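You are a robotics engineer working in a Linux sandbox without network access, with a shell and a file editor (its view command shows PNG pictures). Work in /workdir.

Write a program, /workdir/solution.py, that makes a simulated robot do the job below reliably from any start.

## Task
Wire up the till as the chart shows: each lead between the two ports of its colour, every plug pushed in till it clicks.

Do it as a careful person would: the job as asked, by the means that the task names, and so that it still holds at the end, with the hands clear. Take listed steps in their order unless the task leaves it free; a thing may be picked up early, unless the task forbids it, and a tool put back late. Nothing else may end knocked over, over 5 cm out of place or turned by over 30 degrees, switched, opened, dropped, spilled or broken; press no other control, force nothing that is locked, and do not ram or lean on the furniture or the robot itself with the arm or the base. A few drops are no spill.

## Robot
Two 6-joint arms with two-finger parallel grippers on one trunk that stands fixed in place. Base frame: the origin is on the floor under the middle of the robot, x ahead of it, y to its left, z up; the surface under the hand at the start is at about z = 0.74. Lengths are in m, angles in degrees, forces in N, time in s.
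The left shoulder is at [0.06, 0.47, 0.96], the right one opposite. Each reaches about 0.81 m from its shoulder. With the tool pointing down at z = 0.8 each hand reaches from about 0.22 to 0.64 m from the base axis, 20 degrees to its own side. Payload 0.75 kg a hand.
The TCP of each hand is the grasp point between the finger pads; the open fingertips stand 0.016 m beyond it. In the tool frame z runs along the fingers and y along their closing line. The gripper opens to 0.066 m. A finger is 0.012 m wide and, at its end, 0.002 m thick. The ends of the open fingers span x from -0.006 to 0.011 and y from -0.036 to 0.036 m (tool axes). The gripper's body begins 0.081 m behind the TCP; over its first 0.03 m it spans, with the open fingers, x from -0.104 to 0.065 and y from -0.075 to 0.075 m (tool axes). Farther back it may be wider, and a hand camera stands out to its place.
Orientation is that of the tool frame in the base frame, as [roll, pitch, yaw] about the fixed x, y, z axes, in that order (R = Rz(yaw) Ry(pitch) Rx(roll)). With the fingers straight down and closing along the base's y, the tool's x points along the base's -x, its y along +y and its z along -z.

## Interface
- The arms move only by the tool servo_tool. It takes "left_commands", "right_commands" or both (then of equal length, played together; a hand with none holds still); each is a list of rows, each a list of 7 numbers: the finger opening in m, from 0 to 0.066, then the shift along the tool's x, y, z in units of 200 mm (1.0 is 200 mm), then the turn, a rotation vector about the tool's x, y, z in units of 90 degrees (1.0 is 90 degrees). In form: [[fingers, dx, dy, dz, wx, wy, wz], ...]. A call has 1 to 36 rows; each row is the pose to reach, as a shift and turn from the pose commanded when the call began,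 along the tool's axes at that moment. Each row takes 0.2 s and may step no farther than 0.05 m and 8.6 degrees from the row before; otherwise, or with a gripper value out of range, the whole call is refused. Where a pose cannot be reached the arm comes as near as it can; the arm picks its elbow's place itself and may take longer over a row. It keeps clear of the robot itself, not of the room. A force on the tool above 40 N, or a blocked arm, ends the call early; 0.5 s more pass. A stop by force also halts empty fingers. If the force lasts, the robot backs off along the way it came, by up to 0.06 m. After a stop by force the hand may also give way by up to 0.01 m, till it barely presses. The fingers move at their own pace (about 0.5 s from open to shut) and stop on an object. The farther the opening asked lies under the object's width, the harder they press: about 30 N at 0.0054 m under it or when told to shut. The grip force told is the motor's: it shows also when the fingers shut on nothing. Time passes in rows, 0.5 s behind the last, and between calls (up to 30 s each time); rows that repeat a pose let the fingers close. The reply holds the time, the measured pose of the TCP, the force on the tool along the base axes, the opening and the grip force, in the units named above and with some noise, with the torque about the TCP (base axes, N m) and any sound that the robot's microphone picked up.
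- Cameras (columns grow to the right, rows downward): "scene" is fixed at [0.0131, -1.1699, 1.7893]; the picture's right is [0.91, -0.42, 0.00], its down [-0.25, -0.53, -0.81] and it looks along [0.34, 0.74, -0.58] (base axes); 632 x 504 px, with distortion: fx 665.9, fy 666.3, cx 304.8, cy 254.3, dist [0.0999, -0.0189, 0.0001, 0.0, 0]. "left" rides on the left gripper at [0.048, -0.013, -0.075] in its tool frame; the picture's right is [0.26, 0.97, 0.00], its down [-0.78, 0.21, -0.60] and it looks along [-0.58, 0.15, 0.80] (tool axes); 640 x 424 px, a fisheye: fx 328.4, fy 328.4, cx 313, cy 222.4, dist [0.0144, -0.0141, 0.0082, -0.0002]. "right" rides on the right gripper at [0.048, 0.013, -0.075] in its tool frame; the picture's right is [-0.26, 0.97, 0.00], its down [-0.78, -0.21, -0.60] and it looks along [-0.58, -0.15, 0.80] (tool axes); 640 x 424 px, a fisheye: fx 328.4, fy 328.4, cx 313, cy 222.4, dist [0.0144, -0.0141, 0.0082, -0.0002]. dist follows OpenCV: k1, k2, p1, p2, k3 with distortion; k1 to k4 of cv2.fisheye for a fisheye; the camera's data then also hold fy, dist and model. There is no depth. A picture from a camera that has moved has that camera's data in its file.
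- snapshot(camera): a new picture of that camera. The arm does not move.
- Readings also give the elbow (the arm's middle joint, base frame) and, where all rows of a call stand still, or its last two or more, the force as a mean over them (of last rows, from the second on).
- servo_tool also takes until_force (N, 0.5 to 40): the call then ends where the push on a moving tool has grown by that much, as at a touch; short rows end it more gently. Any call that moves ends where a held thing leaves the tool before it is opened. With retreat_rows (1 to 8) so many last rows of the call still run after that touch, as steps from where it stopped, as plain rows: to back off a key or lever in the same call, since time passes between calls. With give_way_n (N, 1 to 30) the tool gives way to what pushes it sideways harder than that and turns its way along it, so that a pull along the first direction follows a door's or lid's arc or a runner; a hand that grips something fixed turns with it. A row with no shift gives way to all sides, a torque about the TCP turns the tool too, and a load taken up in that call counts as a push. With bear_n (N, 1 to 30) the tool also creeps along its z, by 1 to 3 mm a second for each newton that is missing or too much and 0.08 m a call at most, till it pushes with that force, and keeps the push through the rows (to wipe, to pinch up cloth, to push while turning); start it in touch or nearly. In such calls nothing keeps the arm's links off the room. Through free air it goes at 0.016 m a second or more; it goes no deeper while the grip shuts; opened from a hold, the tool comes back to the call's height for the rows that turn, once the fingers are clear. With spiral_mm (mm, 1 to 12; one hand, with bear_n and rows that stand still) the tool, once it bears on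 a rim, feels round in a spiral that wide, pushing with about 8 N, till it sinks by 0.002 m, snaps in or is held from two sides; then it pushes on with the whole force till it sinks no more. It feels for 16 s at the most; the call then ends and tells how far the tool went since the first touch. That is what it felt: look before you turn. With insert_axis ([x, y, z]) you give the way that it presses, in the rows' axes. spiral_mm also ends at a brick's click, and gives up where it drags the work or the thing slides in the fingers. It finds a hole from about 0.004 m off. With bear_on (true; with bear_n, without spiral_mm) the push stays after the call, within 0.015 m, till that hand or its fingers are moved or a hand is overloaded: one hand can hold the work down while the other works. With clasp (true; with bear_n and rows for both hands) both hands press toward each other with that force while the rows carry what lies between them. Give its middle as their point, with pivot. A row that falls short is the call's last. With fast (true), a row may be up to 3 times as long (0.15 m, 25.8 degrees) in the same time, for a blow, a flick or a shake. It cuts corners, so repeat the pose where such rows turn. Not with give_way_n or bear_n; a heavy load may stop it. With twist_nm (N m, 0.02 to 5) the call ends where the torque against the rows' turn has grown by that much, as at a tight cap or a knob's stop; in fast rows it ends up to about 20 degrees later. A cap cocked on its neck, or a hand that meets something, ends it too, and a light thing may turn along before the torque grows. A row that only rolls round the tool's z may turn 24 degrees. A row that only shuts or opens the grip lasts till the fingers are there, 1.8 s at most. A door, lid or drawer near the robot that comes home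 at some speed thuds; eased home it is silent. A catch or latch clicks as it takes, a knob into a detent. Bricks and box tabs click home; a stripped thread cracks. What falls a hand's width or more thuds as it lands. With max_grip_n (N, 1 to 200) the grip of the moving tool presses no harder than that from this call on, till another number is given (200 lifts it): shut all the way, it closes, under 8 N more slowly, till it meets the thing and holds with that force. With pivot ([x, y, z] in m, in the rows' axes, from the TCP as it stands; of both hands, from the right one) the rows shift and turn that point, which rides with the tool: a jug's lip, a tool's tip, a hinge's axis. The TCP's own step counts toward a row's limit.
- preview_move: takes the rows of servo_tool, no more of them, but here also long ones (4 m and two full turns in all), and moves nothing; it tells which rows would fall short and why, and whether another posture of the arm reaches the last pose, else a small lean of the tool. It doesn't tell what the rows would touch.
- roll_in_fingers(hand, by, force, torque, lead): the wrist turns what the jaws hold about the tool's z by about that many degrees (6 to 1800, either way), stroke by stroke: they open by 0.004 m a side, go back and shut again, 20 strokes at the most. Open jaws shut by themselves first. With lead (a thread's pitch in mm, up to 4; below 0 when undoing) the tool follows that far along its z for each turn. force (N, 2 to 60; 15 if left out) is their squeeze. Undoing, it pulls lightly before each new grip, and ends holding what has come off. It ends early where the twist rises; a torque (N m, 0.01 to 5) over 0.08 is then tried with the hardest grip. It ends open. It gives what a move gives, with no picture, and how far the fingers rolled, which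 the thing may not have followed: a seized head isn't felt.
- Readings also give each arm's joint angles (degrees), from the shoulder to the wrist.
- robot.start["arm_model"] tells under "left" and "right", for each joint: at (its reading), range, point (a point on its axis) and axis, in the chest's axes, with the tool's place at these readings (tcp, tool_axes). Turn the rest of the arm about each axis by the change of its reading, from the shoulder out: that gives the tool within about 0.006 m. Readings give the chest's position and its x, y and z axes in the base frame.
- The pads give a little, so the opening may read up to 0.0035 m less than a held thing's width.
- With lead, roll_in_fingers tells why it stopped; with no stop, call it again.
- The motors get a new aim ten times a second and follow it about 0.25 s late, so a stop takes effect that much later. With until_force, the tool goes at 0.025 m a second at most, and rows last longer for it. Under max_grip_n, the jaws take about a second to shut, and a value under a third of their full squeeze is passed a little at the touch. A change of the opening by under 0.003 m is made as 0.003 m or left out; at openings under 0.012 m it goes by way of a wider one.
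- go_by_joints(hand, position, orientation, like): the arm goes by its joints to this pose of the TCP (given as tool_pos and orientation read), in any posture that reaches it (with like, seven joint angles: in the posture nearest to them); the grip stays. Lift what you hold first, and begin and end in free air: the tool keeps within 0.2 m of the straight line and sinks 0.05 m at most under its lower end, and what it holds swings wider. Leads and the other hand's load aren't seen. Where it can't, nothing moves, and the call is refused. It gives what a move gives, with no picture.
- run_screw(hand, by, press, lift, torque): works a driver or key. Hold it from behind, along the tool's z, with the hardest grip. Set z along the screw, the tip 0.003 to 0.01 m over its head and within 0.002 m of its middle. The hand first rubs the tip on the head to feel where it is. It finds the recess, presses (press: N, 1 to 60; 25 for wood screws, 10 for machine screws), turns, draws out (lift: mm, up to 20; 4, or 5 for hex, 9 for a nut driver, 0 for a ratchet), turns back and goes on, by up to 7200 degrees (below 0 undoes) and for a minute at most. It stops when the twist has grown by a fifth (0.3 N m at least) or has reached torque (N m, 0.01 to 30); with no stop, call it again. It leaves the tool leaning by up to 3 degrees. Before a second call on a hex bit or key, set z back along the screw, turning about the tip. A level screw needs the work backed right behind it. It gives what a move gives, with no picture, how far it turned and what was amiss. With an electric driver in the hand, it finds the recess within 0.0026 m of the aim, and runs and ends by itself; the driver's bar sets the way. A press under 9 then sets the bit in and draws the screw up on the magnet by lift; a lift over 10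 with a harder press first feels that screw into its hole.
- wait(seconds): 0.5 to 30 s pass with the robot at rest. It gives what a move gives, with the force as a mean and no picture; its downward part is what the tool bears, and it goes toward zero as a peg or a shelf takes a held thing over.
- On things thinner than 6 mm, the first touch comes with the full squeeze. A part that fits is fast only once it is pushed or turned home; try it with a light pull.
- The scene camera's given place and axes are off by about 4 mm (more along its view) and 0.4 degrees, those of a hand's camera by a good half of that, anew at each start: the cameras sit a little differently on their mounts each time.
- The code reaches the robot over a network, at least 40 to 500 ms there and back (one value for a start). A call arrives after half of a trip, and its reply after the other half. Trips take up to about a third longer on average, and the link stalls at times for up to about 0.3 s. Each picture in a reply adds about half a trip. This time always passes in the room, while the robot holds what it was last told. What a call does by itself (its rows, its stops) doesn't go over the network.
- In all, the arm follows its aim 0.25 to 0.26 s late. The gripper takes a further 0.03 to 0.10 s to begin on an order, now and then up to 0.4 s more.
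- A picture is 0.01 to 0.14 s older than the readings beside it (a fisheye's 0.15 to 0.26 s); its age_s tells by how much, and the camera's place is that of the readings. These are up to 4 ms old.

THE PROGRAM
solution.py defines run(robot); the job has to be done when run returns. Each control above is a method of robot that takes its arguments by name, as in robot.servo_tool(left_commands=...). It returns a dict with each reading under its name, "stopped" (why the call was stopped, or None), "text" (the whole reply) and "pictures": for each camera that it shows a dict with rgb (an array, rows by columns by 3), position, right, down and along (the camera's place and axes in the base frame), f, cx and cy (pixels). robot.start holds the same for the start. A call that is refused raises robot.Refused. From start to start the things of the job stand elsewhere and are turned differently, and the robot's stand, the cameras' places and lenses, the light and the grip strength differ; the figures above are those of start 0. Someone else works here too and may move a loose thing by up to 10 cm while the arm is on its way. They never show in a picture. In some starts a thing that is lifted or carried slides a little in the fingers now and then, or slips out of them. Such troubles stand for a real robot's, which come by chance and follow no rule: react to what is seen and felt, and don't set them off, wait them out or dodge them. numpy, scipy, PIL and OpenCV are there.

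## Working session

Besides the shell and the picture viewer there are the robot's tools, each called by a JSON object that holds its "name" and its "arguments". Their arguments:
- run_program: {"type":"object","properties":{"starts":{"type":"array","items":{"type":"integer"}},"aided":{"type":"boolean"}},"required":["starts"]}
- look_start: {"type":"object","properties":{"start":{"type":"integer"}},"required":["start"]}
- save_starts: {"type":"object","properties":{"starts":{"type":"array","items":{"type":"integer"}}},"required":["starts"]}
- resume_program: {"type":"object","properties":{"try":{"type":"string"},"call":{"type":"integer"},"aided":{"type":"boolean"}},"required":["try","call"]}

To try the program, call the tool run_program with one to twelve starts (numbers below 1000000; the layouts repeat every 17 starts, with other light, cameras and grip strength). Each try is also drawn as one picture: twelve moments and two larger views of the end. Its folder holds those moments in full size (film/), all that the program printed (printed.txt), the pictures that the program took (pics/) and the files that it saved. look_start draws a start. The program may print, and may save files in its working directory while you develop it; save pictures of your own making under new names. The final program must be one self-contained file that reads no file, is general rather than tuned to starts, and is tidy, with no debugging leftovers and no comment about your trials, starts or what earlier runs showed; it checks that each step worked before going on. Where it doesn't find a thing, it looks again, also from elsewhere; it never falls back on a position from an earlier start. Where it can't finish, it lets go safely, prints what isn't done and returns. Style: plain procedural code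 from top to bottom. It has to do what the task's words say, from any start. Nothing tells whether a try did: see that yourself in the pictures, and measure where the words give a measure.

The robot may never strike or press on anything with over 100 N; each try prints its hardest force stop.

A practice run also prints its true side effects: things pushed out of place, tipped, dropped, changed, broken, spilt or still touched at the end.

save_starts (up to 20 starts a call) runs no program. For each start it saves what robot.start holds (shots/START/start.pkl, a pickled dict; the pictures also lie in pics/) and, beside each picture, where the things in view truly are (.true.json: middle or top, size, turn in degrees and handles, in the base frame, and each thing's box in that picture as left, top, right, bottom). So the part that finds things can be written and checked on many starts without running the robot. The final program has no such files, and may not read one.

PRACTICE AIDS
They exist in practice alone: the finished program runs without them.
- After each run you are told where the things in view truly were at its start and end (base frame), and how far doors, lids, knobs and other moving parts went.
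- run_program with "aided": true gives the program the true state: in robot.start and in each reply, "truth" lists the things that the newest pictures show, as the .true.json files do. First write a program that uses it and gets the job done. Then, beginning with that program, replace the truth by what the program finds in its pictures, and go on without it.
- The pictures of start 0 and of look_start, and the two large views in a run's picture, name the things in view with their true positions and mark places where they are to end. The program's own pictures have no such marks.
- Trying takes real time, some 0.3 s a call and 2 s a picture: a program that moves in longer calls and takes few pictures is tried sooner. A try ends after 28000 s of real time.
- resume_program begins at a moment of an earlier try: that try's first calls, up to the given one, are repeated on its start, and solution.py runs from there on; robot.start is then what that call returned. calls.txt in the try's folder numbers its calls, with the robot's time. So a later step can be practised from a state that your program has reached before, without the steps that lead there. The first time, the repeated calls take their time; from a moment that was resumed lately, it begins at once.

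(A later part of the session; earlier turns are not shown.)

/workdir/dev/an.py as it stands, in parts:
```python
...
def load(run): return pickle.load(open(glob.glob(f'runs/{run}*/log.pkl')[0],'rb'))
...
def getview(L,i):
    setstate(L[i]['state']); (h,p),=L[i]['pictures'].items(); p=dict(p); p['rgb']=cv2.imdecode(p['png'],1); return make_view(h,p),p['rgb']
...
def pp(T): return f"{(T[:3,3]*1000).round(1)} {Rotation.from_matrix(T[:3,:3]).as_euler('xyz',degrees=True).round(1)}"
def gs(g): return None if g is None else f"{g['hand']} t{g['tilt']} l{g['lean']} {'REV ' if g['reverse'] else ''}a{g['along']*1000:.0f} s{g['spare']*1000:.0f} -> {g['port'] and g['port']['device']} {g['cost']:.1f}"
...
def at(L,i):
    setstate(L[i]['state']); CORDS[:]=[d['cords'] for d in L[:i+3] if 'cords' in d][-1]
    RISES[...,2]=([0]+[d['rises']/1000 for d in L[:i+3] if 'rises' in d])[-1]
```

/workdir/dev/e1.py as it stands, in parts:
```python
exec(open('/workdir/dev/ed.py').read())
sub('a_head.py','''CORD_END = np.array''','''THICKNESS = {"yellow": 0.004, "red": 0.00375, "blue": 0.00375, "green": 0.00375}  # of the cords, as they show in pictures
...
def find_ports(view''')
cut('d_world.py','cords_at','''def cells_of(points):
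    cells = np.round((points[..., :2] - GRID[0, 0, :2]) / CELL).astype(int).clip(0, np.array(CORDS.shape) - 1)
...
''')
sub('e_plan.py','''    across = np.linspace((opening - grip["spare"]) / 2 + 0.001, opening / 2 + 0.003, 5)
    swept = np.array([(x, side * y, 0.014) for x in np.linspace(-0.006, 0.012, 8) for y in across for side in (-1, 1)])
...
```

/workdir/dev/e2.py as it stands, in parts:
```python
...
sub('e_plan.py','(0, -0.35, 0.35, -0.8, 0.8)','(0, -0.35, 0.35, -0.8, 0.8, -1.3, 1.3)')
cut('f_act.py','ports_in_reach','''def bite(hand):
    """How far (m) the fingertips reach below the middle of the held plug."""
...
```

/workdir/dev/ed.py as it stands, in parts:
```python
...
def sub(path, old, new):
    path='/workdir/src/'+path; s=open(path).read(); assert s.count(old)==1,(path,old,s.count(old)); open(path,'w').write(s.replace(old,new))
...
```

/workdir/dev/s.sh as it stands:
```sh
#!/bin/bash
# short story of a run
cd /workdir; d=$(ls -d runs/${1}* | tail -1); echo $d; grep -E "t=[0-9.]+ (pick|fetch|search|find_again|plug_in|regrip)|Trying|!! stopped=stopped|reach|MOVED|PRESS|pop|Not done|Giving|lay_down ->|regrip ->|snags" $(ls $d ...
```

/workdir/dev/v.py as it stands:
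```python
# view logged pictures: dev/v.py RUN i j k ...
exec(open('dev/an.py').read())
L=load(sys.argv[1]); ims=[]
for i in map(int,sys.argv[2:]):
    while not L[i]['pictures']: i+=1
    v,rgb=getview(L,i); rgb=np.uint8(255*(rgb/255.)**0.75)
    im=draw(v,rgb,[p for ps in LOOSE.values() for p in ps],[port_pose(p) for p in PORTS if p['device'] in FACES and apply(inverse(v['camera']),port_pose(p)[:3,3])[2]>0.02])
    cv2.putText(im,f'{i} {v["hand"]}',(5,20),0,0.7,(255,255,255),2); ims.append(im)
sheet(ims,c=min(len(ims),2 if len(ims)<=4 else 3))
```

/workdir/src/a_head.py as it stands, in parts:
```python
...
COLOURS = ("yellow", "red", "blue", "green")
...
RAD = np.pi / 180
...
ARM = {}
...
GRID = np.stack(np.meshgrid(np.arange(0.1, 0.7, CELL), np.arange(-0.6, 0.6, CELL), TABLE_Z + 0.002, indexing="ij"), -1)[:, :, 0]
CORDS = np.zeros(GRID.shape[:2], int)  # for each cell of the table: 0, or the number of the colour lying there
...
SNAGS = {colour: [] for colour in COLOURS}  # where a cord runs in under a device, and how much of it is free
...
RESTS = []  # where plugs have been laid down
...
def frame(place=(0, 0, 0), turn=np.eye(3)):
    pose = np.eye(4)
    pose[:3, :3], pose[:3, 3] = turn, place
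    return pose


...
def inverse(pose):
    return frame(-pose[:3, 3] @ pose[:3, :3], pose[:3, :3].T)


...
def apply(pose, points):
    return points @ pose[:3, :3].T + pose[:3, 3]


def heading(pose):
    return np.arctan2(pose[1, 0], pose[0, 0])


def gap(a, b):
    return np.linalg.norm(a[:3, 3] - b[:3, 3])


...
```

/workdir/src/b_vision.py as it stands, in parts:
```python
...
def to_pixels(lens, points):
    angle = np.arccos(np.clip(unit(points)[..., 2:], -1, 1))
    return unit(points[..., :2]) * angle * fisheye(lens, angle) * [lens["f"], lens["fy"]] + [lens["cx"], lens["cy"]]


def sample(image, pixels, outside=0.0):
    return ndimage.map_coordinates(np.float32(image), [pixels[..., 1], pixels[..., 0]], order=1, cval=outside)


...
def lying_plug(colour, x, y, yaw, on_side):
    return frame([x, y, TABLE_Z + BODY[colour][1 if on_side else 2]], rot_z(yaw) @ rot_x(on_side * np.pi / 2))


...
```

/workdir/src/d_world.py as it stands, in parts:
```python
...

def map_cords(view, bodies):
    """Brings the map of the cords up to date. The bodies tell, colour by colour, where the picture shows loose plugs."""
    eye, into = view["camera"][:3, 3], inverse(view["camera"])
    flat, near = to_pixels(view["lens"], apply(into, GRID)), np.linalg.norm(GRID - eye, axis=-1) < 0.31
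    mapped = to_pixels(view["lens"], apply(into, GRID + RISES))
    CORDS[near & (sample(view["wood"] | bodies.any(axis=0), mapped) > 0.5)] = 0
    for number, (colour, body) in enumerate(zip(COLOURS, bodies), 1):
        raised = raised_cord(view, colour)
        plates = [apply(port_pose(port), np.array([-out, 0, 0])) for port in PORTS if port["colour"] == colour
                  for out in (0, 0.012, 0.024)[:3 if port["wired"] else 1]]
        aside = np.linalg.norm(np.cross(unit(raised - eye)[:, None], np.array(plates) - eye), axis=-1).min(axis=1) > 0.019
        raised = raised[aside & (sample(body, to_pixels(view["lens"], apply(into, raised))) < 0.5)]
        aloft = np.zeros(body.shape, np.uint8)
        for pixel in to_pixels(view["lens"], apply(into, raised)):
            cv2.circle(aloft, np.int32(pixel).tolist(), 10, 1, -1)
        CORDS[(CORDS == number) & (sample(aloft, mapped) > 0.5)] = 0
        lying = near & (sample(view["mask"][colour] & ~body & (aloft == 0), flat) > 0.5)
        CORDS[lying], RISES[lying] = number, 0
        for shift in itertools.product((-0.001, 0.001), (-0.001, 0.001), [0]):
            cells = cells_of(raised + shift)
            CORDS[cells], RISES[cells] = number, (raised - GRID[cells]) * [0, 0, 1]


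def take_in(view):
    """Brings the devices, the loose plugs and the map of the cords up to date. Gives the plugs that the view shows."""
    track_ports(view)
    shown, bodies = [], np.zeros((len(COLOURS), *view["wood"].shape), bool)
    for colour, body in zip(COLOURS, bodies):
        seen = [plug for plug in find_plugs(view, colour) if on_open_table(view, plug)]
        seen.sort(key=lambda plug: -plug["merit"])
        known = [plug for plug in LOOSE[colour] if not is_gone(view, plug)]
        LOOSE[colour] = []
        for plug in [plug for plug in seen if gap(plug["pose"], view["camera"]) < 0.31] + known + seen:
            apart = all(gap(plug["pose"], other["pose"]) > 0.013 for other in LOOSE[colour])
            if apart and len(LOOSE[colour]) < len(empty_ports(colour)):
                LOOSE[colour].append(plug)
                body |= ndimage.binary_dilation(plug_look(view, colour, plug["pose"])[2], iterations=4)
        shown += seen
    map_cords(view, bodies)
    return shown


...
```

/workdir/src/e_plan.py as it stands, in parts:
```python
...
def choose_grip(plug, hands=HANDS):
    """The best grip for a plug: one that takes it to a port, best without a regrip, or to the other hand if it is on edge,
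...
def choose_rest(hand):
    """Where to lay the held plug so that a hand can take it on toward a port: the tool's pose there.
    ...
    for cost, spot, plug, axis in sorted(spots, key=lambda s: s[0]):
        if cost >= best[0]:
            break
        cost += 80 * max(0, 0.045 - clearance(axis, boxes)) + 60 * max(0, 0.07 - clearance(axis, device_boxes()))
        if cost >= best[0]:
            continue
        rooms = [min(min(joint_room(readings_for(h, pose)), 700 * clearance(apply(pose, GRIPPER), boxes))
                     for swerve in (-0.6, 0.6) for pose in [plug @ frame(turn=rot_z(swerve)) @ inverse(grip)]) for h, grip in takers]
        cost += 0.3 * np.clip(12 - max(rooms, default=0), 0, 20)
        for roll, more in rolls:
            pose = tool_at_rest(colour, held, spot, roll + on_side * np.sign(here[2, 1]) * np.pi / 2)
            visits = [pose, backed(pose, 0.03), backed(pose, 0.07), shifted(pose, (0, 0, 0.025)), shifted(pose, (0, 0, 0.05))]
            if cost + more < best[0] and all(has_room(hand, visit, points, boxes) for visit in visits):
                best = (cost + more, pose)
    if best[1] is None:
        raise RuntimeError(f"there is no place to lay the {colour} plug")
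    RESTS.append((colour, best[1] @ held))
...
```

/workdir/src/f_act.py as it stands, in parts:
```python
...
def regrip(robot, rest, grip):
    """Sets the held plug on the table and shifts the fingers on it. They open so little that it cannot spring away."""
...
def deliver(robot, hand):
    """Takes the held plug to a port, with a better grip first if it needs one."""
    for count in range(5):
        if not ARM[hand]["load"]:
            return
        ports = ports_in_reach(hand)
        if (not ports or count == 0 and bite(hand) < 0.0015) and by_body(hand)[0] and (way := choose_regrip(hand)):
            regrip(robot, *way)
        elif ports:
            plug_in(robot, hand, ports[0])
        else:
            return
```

```bash
cd /workdir && for s in 67 55 61 56; do dev/s.sh 083_start$s 0 9999 150 | grep -v "plug_in"; done
```

```text
runs/083_start67
[26] find_snags -> {'yellow': [(array([0.5084, 0.3456, 0.742 ]), np.float64(0.12222955531449918))]}
[26] pick green [475.9 -61.7 746.5] [-0.3 0.2 93.3] right t25 l-20 a-4 s8 -> scale 1.5
[37] regrip [1. -0.7 22.1] tilt 22.8 side False firm True w 0.0208 at [417.5 -27.2 747. ] [0. 0. 94.2] right t25 l0 a-4 s4 -> scale 0.0
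[49] regrip -> [3.4 -0.7 8.1] tilt 35.1 side False firm True w 0.0198
[68] PRESS scale green right 4.2(-1) 6.1(-1) 8.2(-1) [8.2 -0.2 -0.7] [-2. -4. 1.] 7 => True
[73] pick yellow [501.4 189. 746.4] [-0.3 -2. -100.3] left t15 l20 a3 s8 -> cash drawer 3.1
[87] regrip [0.3 -0.1 17.1] tilt 14.3 side False firm True w 0.0158 at [404. 263.9 747. ] [0. 0. -98.3] left t25 l0 a-4 s4 -> cash drawer 0.0
[99] regrip -> [1.6 -0. 14.7] tilt 25.4 side False firm False w 0.0166
[99] regrip [1.6 -0. 14.7] tilt 25.4 side False firm False w 0.0166 at [396. 268.2 747. ] [0. 0. -98.6] left t25 l0 a-4 s4 -> cash drawer 0.0
[113] regrip -> [1.7 0. 14.6] tilt 25.3 side False firm False w 0.0158
[113] regrip [1.7 0. 14.6] tilt 25.3 side False firm False w 0.0158 at [399.7 273.2 747. ] [0. 0. -97.9] left t25 l0 a-4 s4 -> cash drawer 0.0
[126] regrip -> [4. 0. 13.3] tilt 25.5 side False firm False w 0.0157
[126] regrip [4. 0. 13.3] tilt 25.5 side False firm False w 0.0157 at [402.9 275.9 747. ] [0. 0. -98.1] left t25 l0 a-4 s4 -> cash drawer 0.0
  X the fingers did not shut on the yellow lead alone.
[140] pick green [427.6 -69. 744.2] [6.6 4.9 95.2] right t15 l0 a-4 s14 -> till 0.6
  X the green plug is not where it was.
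[143] search green
[145] pick green [411.3 -214.1 745.9] [-0.2 0.2 64.8] right t25 l0 a-4 s14 -> till 0.0
[175] PRESS till green right 4.2(-0) 5.8(-0) 8.2(-1) 9.9(-1) [9.9 -0. -0.7] [-0. -6. -1.] 9 => True
[180] pick yellow [452.8 195.8 747.6] [0.8 -0.3 -98.3] left t15 l0 a-4 s14 -> printer 0.2
[214] PRESS printer yellow left 6.7(0) 9.5(0) 11.7(-0) 13.7(-0) [13.7 0.9 -0. ] [3. 2. -1.] 16 => True
[219] pick red [356.9 54.1 747.4] [0.3 -1.5 -107. ] left t25 l0 a-4 s14 -> printer 0.0
[247] PRESS printer red left 6.2(0) 10.3(1) [10.3 0.3 0.5] [-1. 6. -0.] 11 => True
[252] pick red [311. 69.2 747.1] [1.8 1.2 -107.6] right t-20 l-10 a-4 s14 -> till 3.1
[263] regrip [-2.8 -0.5 11.4] tilt -23.2 side False firm True w 0.0119 at [296.6 26.3 747. ] [0. 0. -31.7] right t20 l0 a-4 s4 -> till 0.0
[274] regrip -> [-8.9 -0.4 15.2] tilt 19.6 side False firm True w 0.0119
[295] PRESS till red right 4.8(-0) 6.9(-0) 8.4(-1) 9.8(-1) 11.3(-1) [11.3 0.8 -0.8] [-11. -19. -2.] 9 => True
[300] pick blue [367.3 -44.9 746.1] [-2.1 -0.4 66.9] right t25 l0 a-4 s14 -> till 0.4
[337] PRESS till blue right 4.3(-0) 5.2(-0) 6.0(-1) 6.3(-1) 6.7(-2) 6.9(-2) 7.6(-2) 8.5(-2) 8.8(-2) 9.5(-2) [9.5 0.3 -2.4] [-0. -12. 3.] 12 => True
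[342] pick blue [321.7 -23.9 745.6] [11.4 -0.4 68.6] left t15 l-10 a-4 s14 -> printer 1.2
  X the blue plug is not where it was.
[345] pick blue [324.3 -2.5 746.1] [4.7 -2.1 42.5] left t20 l0 a-4 s14 -> printer 0.2
[385] PRESS printer blue left 3.8(-0) 5.5(-0) 6.6(-0) 7.2(-0) 7.6(-1) 8.0(-1) 9.4(-1) 10.6(-1) 11.5(-1) 12.1(-1) 13.5(-2) [13.5 -2.3 -1.7] [-12. 23. -
[390] pick yellow SIDE [397.9 239.9 748.2] [80.7 -1.3 -87.3] left t0 l0 a-4 s14 -> None 4.0
[423] PRESS cash drawer yellow left 5.0(1) 8.6(1) 11.7(1) 14.5(1) [14.5 -0.4 1.5] [0. 1. -0.] 11 => True
runs/083_start55
[26] find_snags -> {'yellow': [(array([0.5061, 0.1841, 0.742 ]), np.float64(0.17518656560707666))]}
[26] pick red [238. 19.5 745.1] [-3.8 -0.2 -111.4] left t25 l-20 a-4 s8 -> printer 2.5
[55] PRESS printer red left 4.2(-1) 6.3(-1) 8.6(-1) [8.6 0.2 -1.1] [-1. 8. -1.] 12 => True
[60] pick yellow [405.6 -2.4 748.3] [1.5 0.7 -118. ] left t25 l0 a-4 s14 -> printer 0.0
[90] PRESS printer yellow left 1.8(-1) 6.0(-0) 9.6(-0) 13.4(0) [13.4 1.3 0.5] [-5. 8. -1.] 8 => False
[94] PRESS printer yellow left 15.7(0) [15.7 3.1 0. ] [-1. 4. 2.] 12 => True
[103] pick yellow [448.6 -25.4 748.4] [2.3 2.1 -117.1] left t20 l10 a-4 s14 -> cash drawer 1.0
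[141] PRESS cash drawer yellow left 4.9(0) 7.9(0) 8.9(-0) 10.4(-0) 11.4(-0) 12.4(-1) 14.5(-0) 16.4(0) 19.0(1) [19. -1.5 0.6] [-3. 11. -1.] 7 => True
[146] pick red [283.9 -0.9 745.9] [2.9 7.7 -133.3] right t15 l0 a-4 s14 -> till 1.0
  X the red plug is not where it was.
[149] search red
[152] pick red [317.4 47. 746. ] [1.4 -0.9 -138.3] right t-10 l0 a-4 s14 -> till 2.2
[164] regrip [-0.7 -0.8 10.7] tilt -11.6 side False firm True w 0.0119 at [317.1 35.7 747. ] [0. 0. 147.5] right t25 l0 a-4 s4 -> till 0.0
  X the fingers did not shut on the red lead alone.
[176] pick red [287. 28.6 747.9] [-1.5 1.3 -162.4] right t15 l-10 a-4 s14 -> till 0.9
[208] PRESS till red right 6.1(-1) 9.1(-1) 11.4(-1) [11.4 0.1 -0.8] [1. -2. 2.] 14 => True
[213] pick blue [352.9 -79.4 747.8] [-0.8 -1.4 114.4] right t25 l0 a-4 s14 -> till 0.0
[243] PRESS till blue right 3.0(-0) 4.9(-1) 7.1(-1) 8.5(-1) [8.5 -0.3 -1.2] [-6. -10. 2.] 6 => True
[248] pick blue [308. -99.7 746.8] [0.5 -1.7 103.6] right t45 l0 a-4 s14 -> printer 0.9
[280] PRESS printer blue right 2.9(-1) 5.0(-1) 7.6(-0) 10.8(0) [10.8 -0.5 0.4] [-9. -23. 2.] 6 => True
[285] pick green [413. -210.8 750. ] [-1.1 2.4 91.1] right t25 l-20 a-4 s14 -> till 3.6
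 [294] !! stopped=stopped in row 1 (right hand): the force on the tool passed its limit at 40 N (the readings are from after the stop); the commanded 
  X the right arm was held up.
[297] pick green [418.4 -204.8 747. ] [-0.5 -0.5 81.1] right t15 l-10 a-22 s8 -> None 6.6
[329] PRESS scale green right 4.3(-1) 5.9(-1) 7.8(-1) 9.2(-1) [9.2 -0.2 -1.4] [-0. -3. -1.] 11 => True
[334] search green
[344] pick green [480.5 -247.7 745.6] [2.1 0.6 72. ] right t40 l-10 a-4 s14 -> till 6.1
[377] PRESS till green right 7.2(-1) 10.2(-2) 12.5(-2) [12.5 -0.6 -1.5] [-5. -2. 2.] 5 => True
runs/083_start61
[26] find_snags -> {'yellow': [(array([0.4959, 0.0962, 0.742 ]), np.float64(0.16859903594076245))]}
[26] pick yellow [401.5 -84. 747.3] [2.8 0.7 -117.4] left t40 l10 a-4 s14 -> printer 1.8
[58] PRESS printer yellow left 4.0(0) 6.4(-0) 8.8(-0) 11.2(0) 14.2(1) [14.2 1.7 0.9] [-5. 16. -1.] 6 => True
[63] pick yellow [444.7 -106.1 746.1] [1.6 1.4 -116.6] right t0 l0 a-4 s14 -> None 4.4
[81] lay_down -> ['red [290.1 -14.1 747.7] [1.8 1.7 -122.1]', 'red [328.7 -39.4 745.6] [-2.4 1.1 -122.1]', 'blue SIDE [281. -278.4 748.5] [102.4 1.6 6
[81] search yellow
[84] pick yellow [403.5 -69.6 747.8] [3.7 3.4 -116.1] left t25 l10 a-4 s14 -> cash drawer 0.9
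[121] PRESS cash drawer yellow left 8.8(-0) 11.4(-1) 12.9(-1) 14.0(-1) 15.7(-1) 17.4(0) 19.6(1) 21.6(1) [21.6 -0.7 1.1] [4. 6. -2.] 12 => True
[126] pick red [289.4 -13.4 746.8] [-0.2 1.9 -122.6] right t15 l10 a3 s14 -> till 2.3
[159] PRESS till red right 6.1(-0) 10.5(0) [10.5 0. 0.3] [-7. -6. -0.] 4 => True
[164] pick red [327.9 -39.9 746.4] [0. 1.6 -120.2] right t-20 l-10 a-4 s14 -> printer 3.1
  X the red plug is not where it was.
[166] pick red [300.3 -78.5 745.2] [-0.6 1.6 136.9] right t25 l0 a-4 s14 -> printer 0.0
[198] PRESS printer red right 4.6(0) 6.9(-1) 8.6(-1) 11.3(-1) [11.3 0. -0.7] [-12. -20. -3.] 8 => True
[203] pick green SIDE [281.7 -184.4 749.8] [72.3 -2.8 74.2] right t0 l0 a-4 s14 -> None 4.0
[221] lay_down -> ['blue SIDE [281. -278.4 748.5] [102.4 1.6 62.3]', 'blue SIDE [325.9 -299.6 748. ] [99.6 2.9 66. ]', 'green [312.3 -120.8 745.3] [1.
[221] pick green [312.3 -120.8 745.3] [1.6 -0.4 51.1] right t15 l0 a-4 s14 -> till 0.2
[252] PRESS till green right 3.7(-1) 4.9(-1) 6.7(-1) 8.6(-1) [8.6 -0.1 -1. ] [1. -0. 2.] 12 => True
[257] pick green [359.9 -236.6 746.4] [-2.5 1.6 45.6] right t15 l0 a-9 s14 -> scale 0.6
[290] PRESS scale green right 2.3(0) 3.7(-0) 4.3(0) 5.0(0) 5.5(-0) 6.0(-0) 6.9(-0) 7.8(-0) 8.7(-0) [8.7 -0.1 -0.2] [-2. -1. -3.] 11 => True
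[295] pick blue SIDE [281. -278.4 748.5] [102.4 1.6 62.3] right t0 l0 a-9 s8 -> None 4.8
[327] PRESS printer blue right 3.4(-0) 5.0(-0) 5.7(-1) 6.8(-1) 8.6(-1) [8.6 0.3 -1.1] [4. -0. 0.] 18 => True
[332] pick blue [328.8 -300.3 745.6] [2.2 0.8 72.6] right t25 l0 a-4 s14 -> till 0.0
  X the blue plug is not where it was.
[334] pick blue [363.4 -304.5 745.9] [4.8 -0.6 -47.1] right t25 l0 a-4 s14 -> till 0.0
[367] PRESS till blue right 4.8(-0) 6.2(-1) 8.2(-1) 10.6(-1) [10.6 0. -1.3] [-0. -7. -2.] 11 => True
runs/083_start56
[26] find_snags -> {'yellow': [(array([0.5812, 0.2026, 0.742 ]), np.float64(0.18619813172879257))]}
[26] pick yellow [504.6 -4.8 746.8] [0.3 0.4 -112.9] left t15 l20 a-4 s8 -> cash drawer 2.4
[58] PRESS cash drawer yellow left 5.4(0) 7.5(1) 8.5(0) 9.1(-0) 11.6(0) 13.7(-0) [13.7 0.5 -0.1] [-2. 5. -1.] 11 => True
[63] pick yellow [460.2 12.8 746.7] [0.1 -0.2 -113.2] left t25 l10 a-4 s14 -> printer 0.7
[94] PRESS printer yellow left 7.4(-0) 9.9(-0) 13.7(-0) [13.7 1.5 -0.5] [-5. 9. -1.] 6 => True
[99] pick green [453.7 -158.7 745.4] [0.4 0.6 101.3] right t15 l0 a-4 s14 -> scale 0.8
[133] PRESS scale green right 3.3(-0) 4.6(-0) 5.1(-0) 5.9(-0) 6.9(-1) 8.3(-0) [8.3 -0.6 -0.4] [7. 1. -2.] 17 => True
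[138] pick green [399.5 -165.9 738.9] [6.3 5.5 105.2] right t25 l0 a-4 s14 -> till 0.0
  X the green plug is not where it was.
[140] search green
[143] pick green [396.4 -290.3 746.1] [0.7 -0.2 37.9] right t15 l0 a-4 s14 -> till 0.5
[176] PRESS till green right 4.2(-0) 5.4(-1) 6.5(-1) 6.9(-1) 8.7(-1) 9.7(-1) [9.7 -0.4 -0.9] [-1. -5. -0.] 9 => True
[181] pick red [354.9 103.3 748. ] [0. 1.2 -116.8] left t30 l0 a-4 s14 -> printer 0.1
[213] PRESS printer red left 5.3(-0) 8.6(-0) 10.8(-0) [10.8 0.3 -0.4] [4. 2. -4.] 19 => True
[218] pick blue [273.1 -48. 745.5] [5. -0.3 91.5] right t35 l0 a-4 s14 -> printer 0.9
[250] PRESS printer blue right 5.8(-1) 9.4(-1) 11.5(-1) [11.5 -0.8 -1.5] [-11. -24. -2.] 10 => True
[255] pick blue [320.7 -47.6 746.2] [-0.8 1.6 90.4] right t25 l0 a-4 s14 -> till 0.0
  X the blue plug is not where it was.
[257] pick blue [479.1 -8.4 745.2] [-0.2 1.3 41.9] right t25 l0 a-4 s14 -> till 0.0
[292] PRESS till blue right 4.9(-3) 6.6(-2) 8.8(-2) 10.0(-2) 11.3(-3) [11.3 -1.1 -2.6] [-3. -13. 2.] 6 => True
[297] pick red [289.8 110.3 745.3] [2.3 -1. -120.4] left t15 l0 a9 s14 -> None 4.9
[316] lay_down -> ['red [398.6 -62.6 746.9] [-1.2 0. -28.5]']
[316] pick red [398.6 -62.6 746.9] [-1.2 0. -28.5] right t25 l0 a-4 s14 -> till 0.0
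[346] PRESS till red right 7.5(-0) 11.6(-1) [11.6 -0.3 -0.7] [0. -4. -0.] 10 => True
```

```bash
cd /workdir && awk '{ if (match($0,/\[[0-9]+\]/)) n=substr($0,RSTART+1,RLENGTH-2)+0; if (n>=85 && n<=140) print }' runs/083_start67/trace.txt | cut -c1-160; awk '{ if (match($0,/\[[0-9]+\]/)) n=substr($0,RSTART+1,RLENGTH-2)+0; if (n>=383 && n<=427) print }' runs/083_start51/trace.txt | cut -c1-160; python dev/v.py 083_start67 87 99 113; cp out/a.png out/b.png; python dev/v.py 083_start51 164 177 391 402 416 190; python -c "
import cv2,numpy as np
a=cv2.imread('out/a.png');b=cv2.imread('out/b.png');print(a.shape,b.shape)"
```

```text
[87]    check_load -> True [ 0.3 -0.1 17.1] tilt 14.3 side False firm False w 0.0158
[87]    pick -> left [ 0.3 -0.1 17.1] tilt 14.3 side False firm True w 0.0158
[87] t=213.5 regrip [ 0.3 -0.1 17.1] tilt 14.3 side False firm True w 0.0158 at [404.  263.9 747. ] [  0.    0.  -98.3] left t25 l0 a-4 s4 -> cash drawer 0.0
[99]    check_load -> False [ 1.6 -0.  14.7] tilt 25.4 side False firm False w 0.0166
[99]    regrip -> [ 1.6 -0.  14.7] tilt 25.4 side False firm False w 0.0166
[99] t=230.0 regrip [ 1.6 -0.  14.7] tilt 25.4 side False firm False w 0.0166 at [396.  268.2 747. ] [  0.    0.  -98.6] left t25 l0 a-4 s4 -> cash drawer 0.0
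[113]    check_load -> False [ 1.7  0.  14.6] tilt 25.3 side False firm False w 0.0158
[113]    regrip -> [ 1.7  0.  14.6] tilt 25.3 side False firm False w 0.0158
[113] t=248.4 regrip [ 1.7  0.  14.6] tilt 25.3 side False firm False w 0.0158 at [399.7 273.2 747. ] [  0.    0.  -97.9] left t25 l0 a-4 s4 -> cash drawer 0.0
[126]    check_load -> False [ 4.   0.  13.3] tilt 25.5 side False firm False w 0.0157
[126]    regrip -> [ 4.   0.  13.3] tilt 25.5 side False firm False w 0.0157
[126] t=265.9 regrip [ 4.   0.  13.3] tilt 25.5 side False firm False w 0.0157 at [402.9 275.9 747. ] [  0.    0.  -98.1] left t25 l0 a-4 s4 -> cash drawer 0.0
Trying again: the fingers did not shut on the yellow lead alone.
[140] t=287.8 pick green [427.6 -69.  744.2] [ 6.6  4.9 95.2] right t15 l0 a-4 s14 -> till 0.6
Trying again: the green plug is not where it was.
[386]    check_load -> True [-10.2   0.7  14.5] tilt 27.9 side False firm False w 0.0119
[386]    regrip -> [-10.2   0.7  14.5] tilt 27.9 side False firm True w 0.0119
[386] t=1021.5 plug_in right till red room 20
[389]    check_load -> True [-12.2  -0.4  18.4] tilt 28.3 side False firm True w 0.0119
[389]    check_port -> True [522.1 -88.4 785.3] [0.  0.  1.5] tip [-37.3  -0.7   3.4]
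[391]    check_load -> False [-12.2  -0.4  18.4] tilt 28.3 side False firm True w 0.0119
[391]    plug_in -> False
[391] t=1031.2 regrip [-12.2  -0.4  18.4] tilt 28.3 side False firm False w 0.0119 at [471.7 -89.4 748. ] [0.  0.  1.5] right t25 l0 a-4 s4 -> till 0.0
[402]    check_load -> False [-0.7 -0.  13.4] tilt 25.0 side False firm False w 0.0119
[402]    regrip -> [-0.7 -0.  13.4] tilt 25.0 side False firm False w 0.0119
[402] t=1049.2 regrip [-0.7 -0.  13.4] tilt 25.0 side False firm False w 0.0119 at [472.5 -87.7 747. ] [0.  0.  1.8] right t25 l0 a-4 s4 -> till 0.0
[416]    check_load -> False [ 1.4 -0.  14.1] tilt 25.5 side False firm False w 0.0119
[416]    regrip -> [ 1.4 -0.  14.1] tilt 25.5 side False firm False w 0.0119
[416] t=1071.5 regrip [ 1.4 -0.  14.1] tilt 25.5 side False firm False w 0.0119 at [457.8 -85.8 747. ] [0.  0.  2.5] right t25 l0 a-4 s4 -> till 0.0
Trying again: the fingers did not shut on the red lead alone.
[427] t=1090.6 pick red [475.4 -95.5 746.7] [  3.3  -0.2 -22. ] right t25 l0 a-4 s14 -> till 0.0
(848, 1920, 3) (848, 1280, 3)
```

View /workdir/out/a.png

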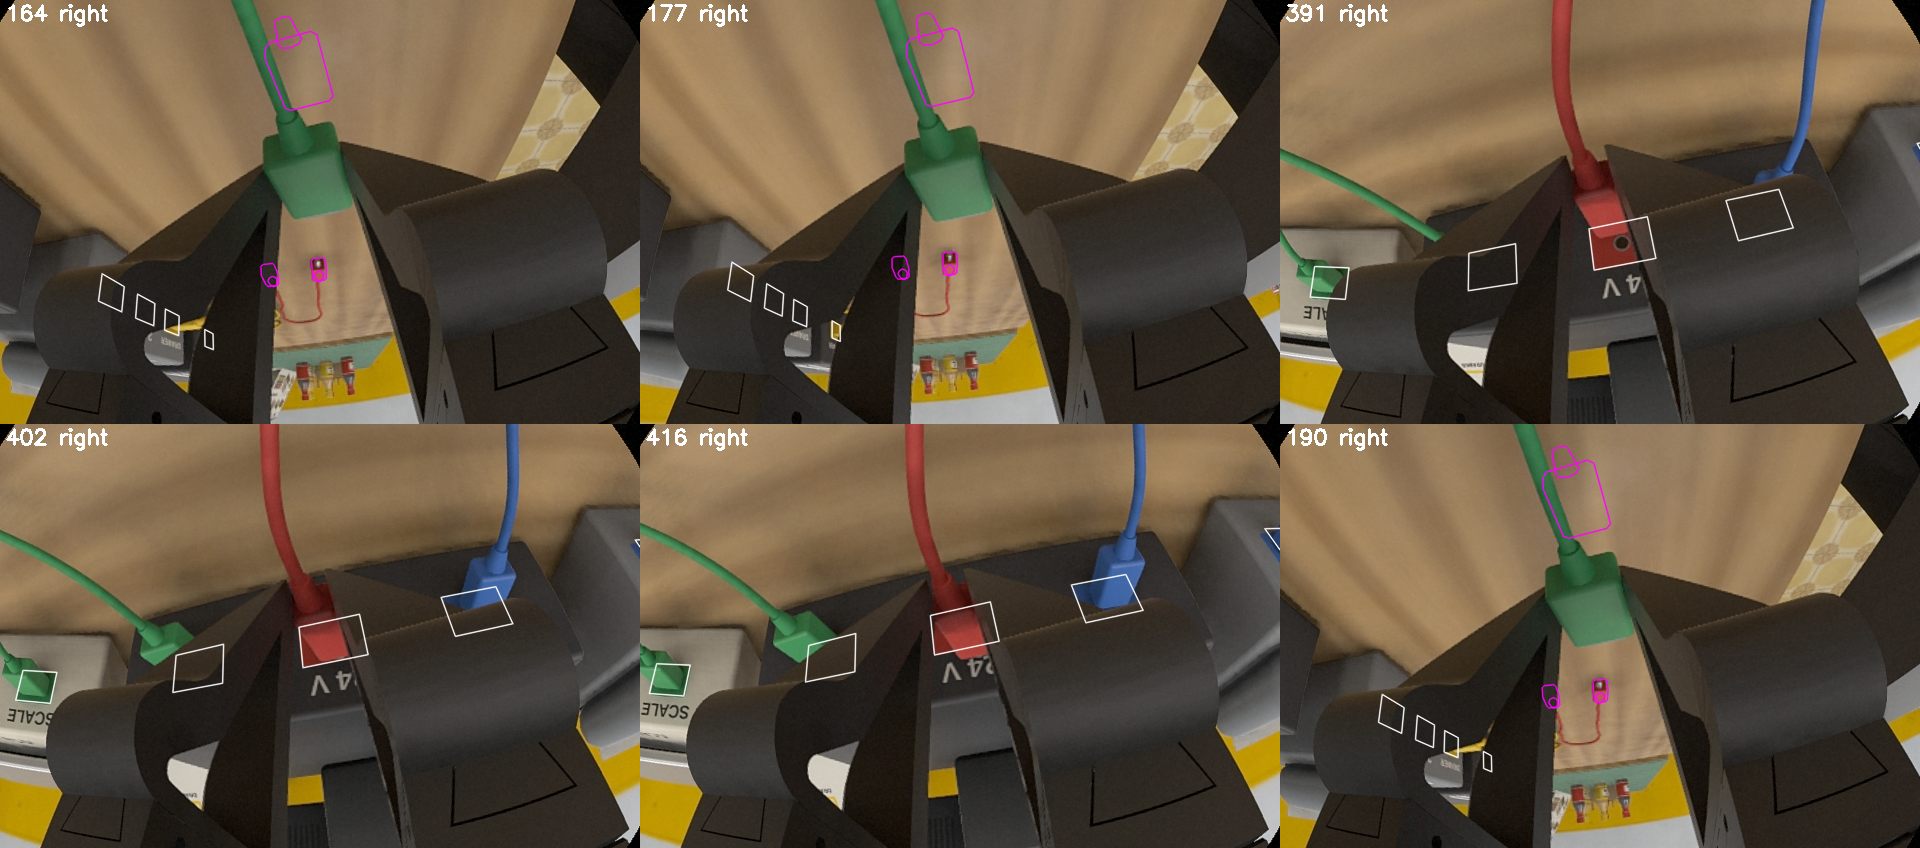

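View /workdir/out/b.png

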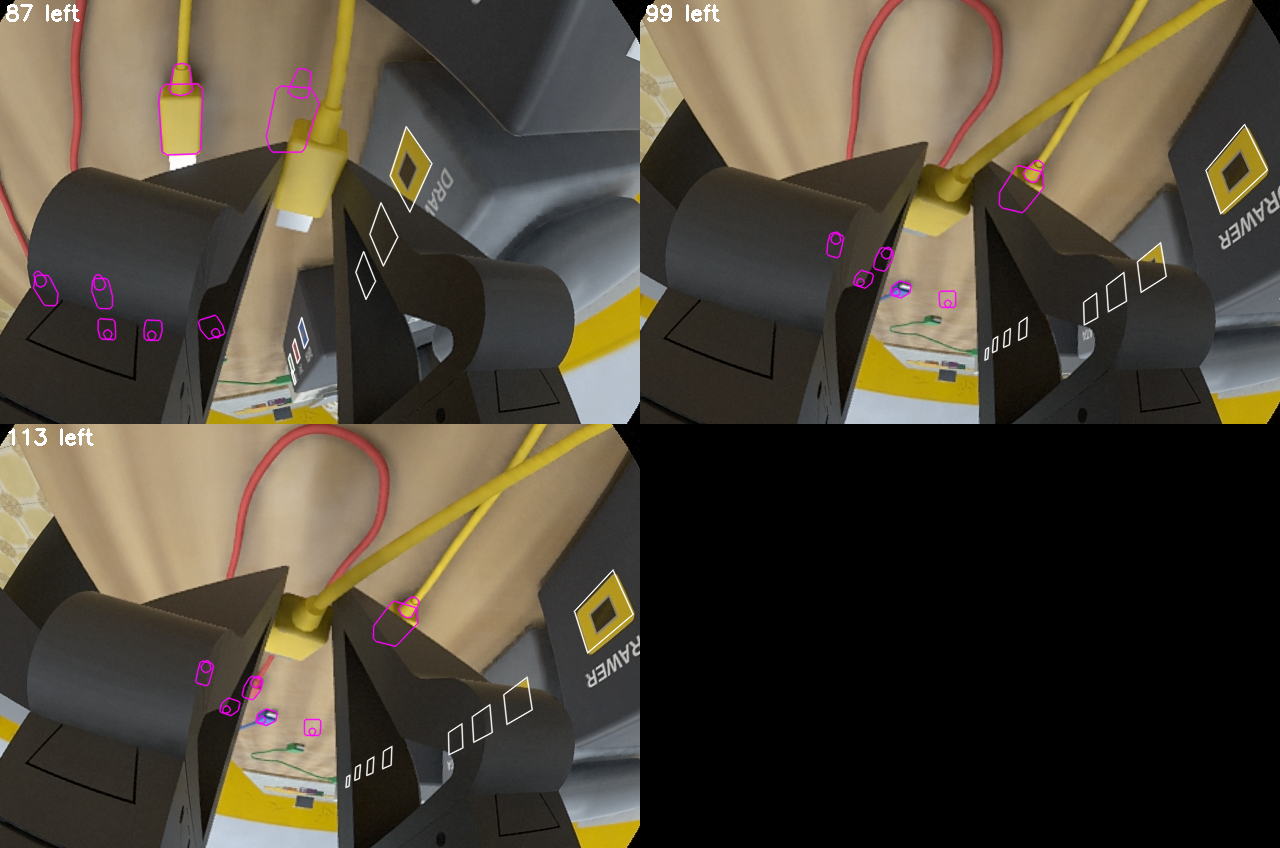

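```bash
cd /workdir && cp -r src src_bak_083 && cat > dev/p84.py <<'X'
exec(open('/workdir/dev/ed.py').read())
sub('d_world.py','''def take_in(view):
''','''def drop_snags(view):
    """Forgets a snag if a near view shows the table before it and no cord of that colour is left there."""
    for number, snags in enumerate(SNAGS.values(), 1):
        for spot, _ in snags:
            before = (np.linalg.norm(GRID - spot, axis=-1) < 0.08) & (GRID[..., 0] < spot[0] - 0.015)
            shown = sample(view["wood"], to_pixels(view["lens"], apply(inverse(view["camera"]), GRID[before]))).mean()
            if gap(frame(spot), view["camera"]) < 0.28 and shown > 0.6 and np.sum(CORDS[before] == number) < 4:
                snags.clear()


def take_in(view):
''')
sub('d_world.py','''    map_cords(view, bodies)
    return shown''','''    map_cords(view, bodies)
    drop_snags(view)
    return shown''')
sub('f_act.py','''            regrip(robot, *way)
''','''            regrip(robot, *way)
            if not ARM[hand]["load"]["firm"]:
                return
''')
X
cat dev/ed.py; python dev/p84.py; cat > dev/t97.py <<'X'
exec(open('dev/an.py').read())
for run in sys.argv[1:]:
    L=load(run); done=set()
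    for i,d in enumerate(L):
        if i>27 and d['call']=='snapshot':
            S=d['state']; todo=[c for c in COLOURS if S['SNAGS'][c] and c not in done and not all(p['wired'] for p in S['PORTS'] if p['colour']==c)]
            if not todo: continue
            v,_=getview(L,i); nxt=[e for e in L[i+1:] if 'cords' in e]
            if not nxt: break
            CORDS[:]=nxt[0]['cords']; drop_snags(v)
            for c in todo:
                if not SNAGS[c]: print(run,c,'dropped at',i); done.add(c)
    del L
X
python dev/t97.py 083_start53 083_start55 083_start56 083_start61 083_start67 083_start51 082_start42 082_start43 082_start45
cat > dev/t95.py <<'X'
exec(open('dev/an.py').read())
import time
L=load('083_start53'); at(L,399); SNAGS['blue'].clear(); print(len(RESTS),ARM['right']['load']['on_side'])
for k in range(6):
    t=time.time(); rest=choose_rest('right'); P=RESTS[-1][1]
    print(pp(P),round(time.time()-t,1))
    for sw in (0,-30):
        plug={'colour':'blue','on_side':True,'pose':lying_plug('blue',*P[:2,3],heading(P)+sw*RAD,True)}
        print('     ',sw,gs(choose_grip(plug)))
X
python dev/t95.py
```

```text
import re
def sub(path, old, new):
    path='/workdir/src/'+path; s=open(path).read(); assert s.count(old)==1,(path,old,s.count(old)); open(path,'w').write(s.replace(old,new))
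def cut(path, name, new):
    path='/workdir/src/'+path; s=open(path).read(); m=re.search(r'^def '+name+r'\(.*?(?=^def |^# ----|\Z)',s,re.S|re.M); assert m,name
    open(path,'w').write(s[:m.start()]+(new.strip('\n')+'\n\n\n' if new else '')+s[m.end():])
083_start53 blue dropped at 169
083_start56 yellow dropped at 39
082_start42 blue dropped at 52
3 True
[ 330.  -120.   749.1] [ 90.   0. -60.] 1.4
      0 left t30 l0 a-45 s14 -> None 0.2
      -30 right t10 l0 a-4 s14 -> None 4.4
[ 310.  -160.   754.9] [42.  0. 20.] 1.7
      0 right t0 l0 a-4 s14 -> None 4.0
      -30 right t0 l0 a-4 s14 -> None 4.0
[330.  180.  755.4] [138.   0. -40.] 1.7
      0 left t20 l10 a-45 s14 -> None 2.0
      -30 left t35 l-10 a-45 s14 -> None 0.7
[ 290.  -200.   754.9] [42.  0. -0.] 1.7
      0 right t0 l0 a-4 s14 -> None 4.0
      -30 right t0 l0 a-4 s14 -> None 4.0
[ 290.  -120.   755.4] [138.   0.  20.] 1.7
      0 right t0 l0 a3 s14 -> None 4.5
      -30 right t0 l0 a3 s14 -> None 4.5
[ 330.  -120.   749.1] [ 90.   0. -60.] 1.8
      0 left t30 l0 a-45 s14 -> None 0.2
      -30 right t10 l0 a-4 s14 -> None 4.4
```

```bash
cd /workdir && cat > dev/p85.py <<'X'
exec(open('/workdir/dev/ed.py').read())
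sub('e_plan.py','''        cost += 0.3 * np.clip(12 - max(rooms, default=0), 0, 20)''','''        cost += 0.3 * max(1, len(earlier) - 1) * np.clip(12 - max(rooms, default=0), 0, 20)''')
X
python dev/p85.py; python dev/t95.py; cat > dev/t98.py <<'X'
exec(open('dev/an.py').read())
L=load('083_start56'); at(L,39); v,_=getview(L,39); take_in(v); print(SNAGS)
X
python dev/t98.py; cat dev/lib.py | head -30
```

```text
3 True
[ 330.  -120.   749.1] [ 90.   0. -60.] 1.4
      0 left t30 l0 a-45 s14 -> None 0.2
      -30 right t10 l0 a-4 s14 -> None 4.4
[350.  -40.  749.1] [ 90.   0. -40.] 2.0
      0 left t20 l-20 a-45 s8 -> None 3.2
      -30 left t15 l0 a-4 s14 -> None 4.9
[ 330.  -120.   749.1] [ 90.   0. -60.] 2.3
      0 left t30 l0 a-45 s14 -> None 0.2
      -30 right t10 l0 a-4 s14 -> None 4.4
[350.  -40.  749.1] [ 90.   0. -40.] 2.7
      0 left t20 l-20 a-45 s8 -> None 3.2
      -30 left t15 l0 a-4 s14 -> None 4.9
[330.   20.  749.1] [90.  0. -0.] 2.9
      0 left t20 l0 a-45 s14 -> None 2.3
      -30 left t10 l20 a9 s8 -> None 6.5
[350.  -40.  749.1] [ 90.   0. -40.] 3.2
      0 left t20 l-20 a-45 s8 -> None 3.2
      -30 left t15 l0 a-4 s14 -> None 4.9
{'yellow': [(array([0.5812, 0.2026, 0.742 ]), np.float64(0.18619813172879257))], 'red': [], 'blue': [], 'green': []}
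import pickle, time, json, glob, sys
for _f in sorted(glob.glob('/workdir/src/[a-h]_*.py')): exec(compile(open(_f).read(),_f,'exec'))
np.set_printoptions(precision=4,suppress=True,linewidth=200)
def draw(view,rgb,plugs=(),ports=()):
    im=np.ascontiguousarray(rgb[:,:,::-1])
    for p in plugs:
        loc=inverse(view['camera'])@p['pose']
        for part in plug_points(p['colour']):
            cv2.polylines(im,[cv2.convexHull(np.int32(to_pixels(view['lens'],apply(loc,part))*8))],True,(255,255,0) if p.get('on_side') else (255,0,255),1,cv2.LINE_AA,3)
    for T in ports:
        P=np.array([[0,a*PLATE[0],b*PLATE[1]] for a,b in((1,1),(1,-1),(-1,-1),(-1,1))])
        cv2.polylines(im,[np.int32(to_pixels(view['lens'],apply(inverse(view['camera'])@T,P))*8)],True,(255,255,255),1,cv2.LINE_AA,3)
    return im
def sheet(ims,name='out/a.png',c=3):
    ims=list(ims)
    while len(ims)%c: ims.append(ims[0]*0)
    cv2.imwrite(name,np.vstack([np.hstack(ims[i:i+c]) for i in range(0,len(ims),c)]))
```

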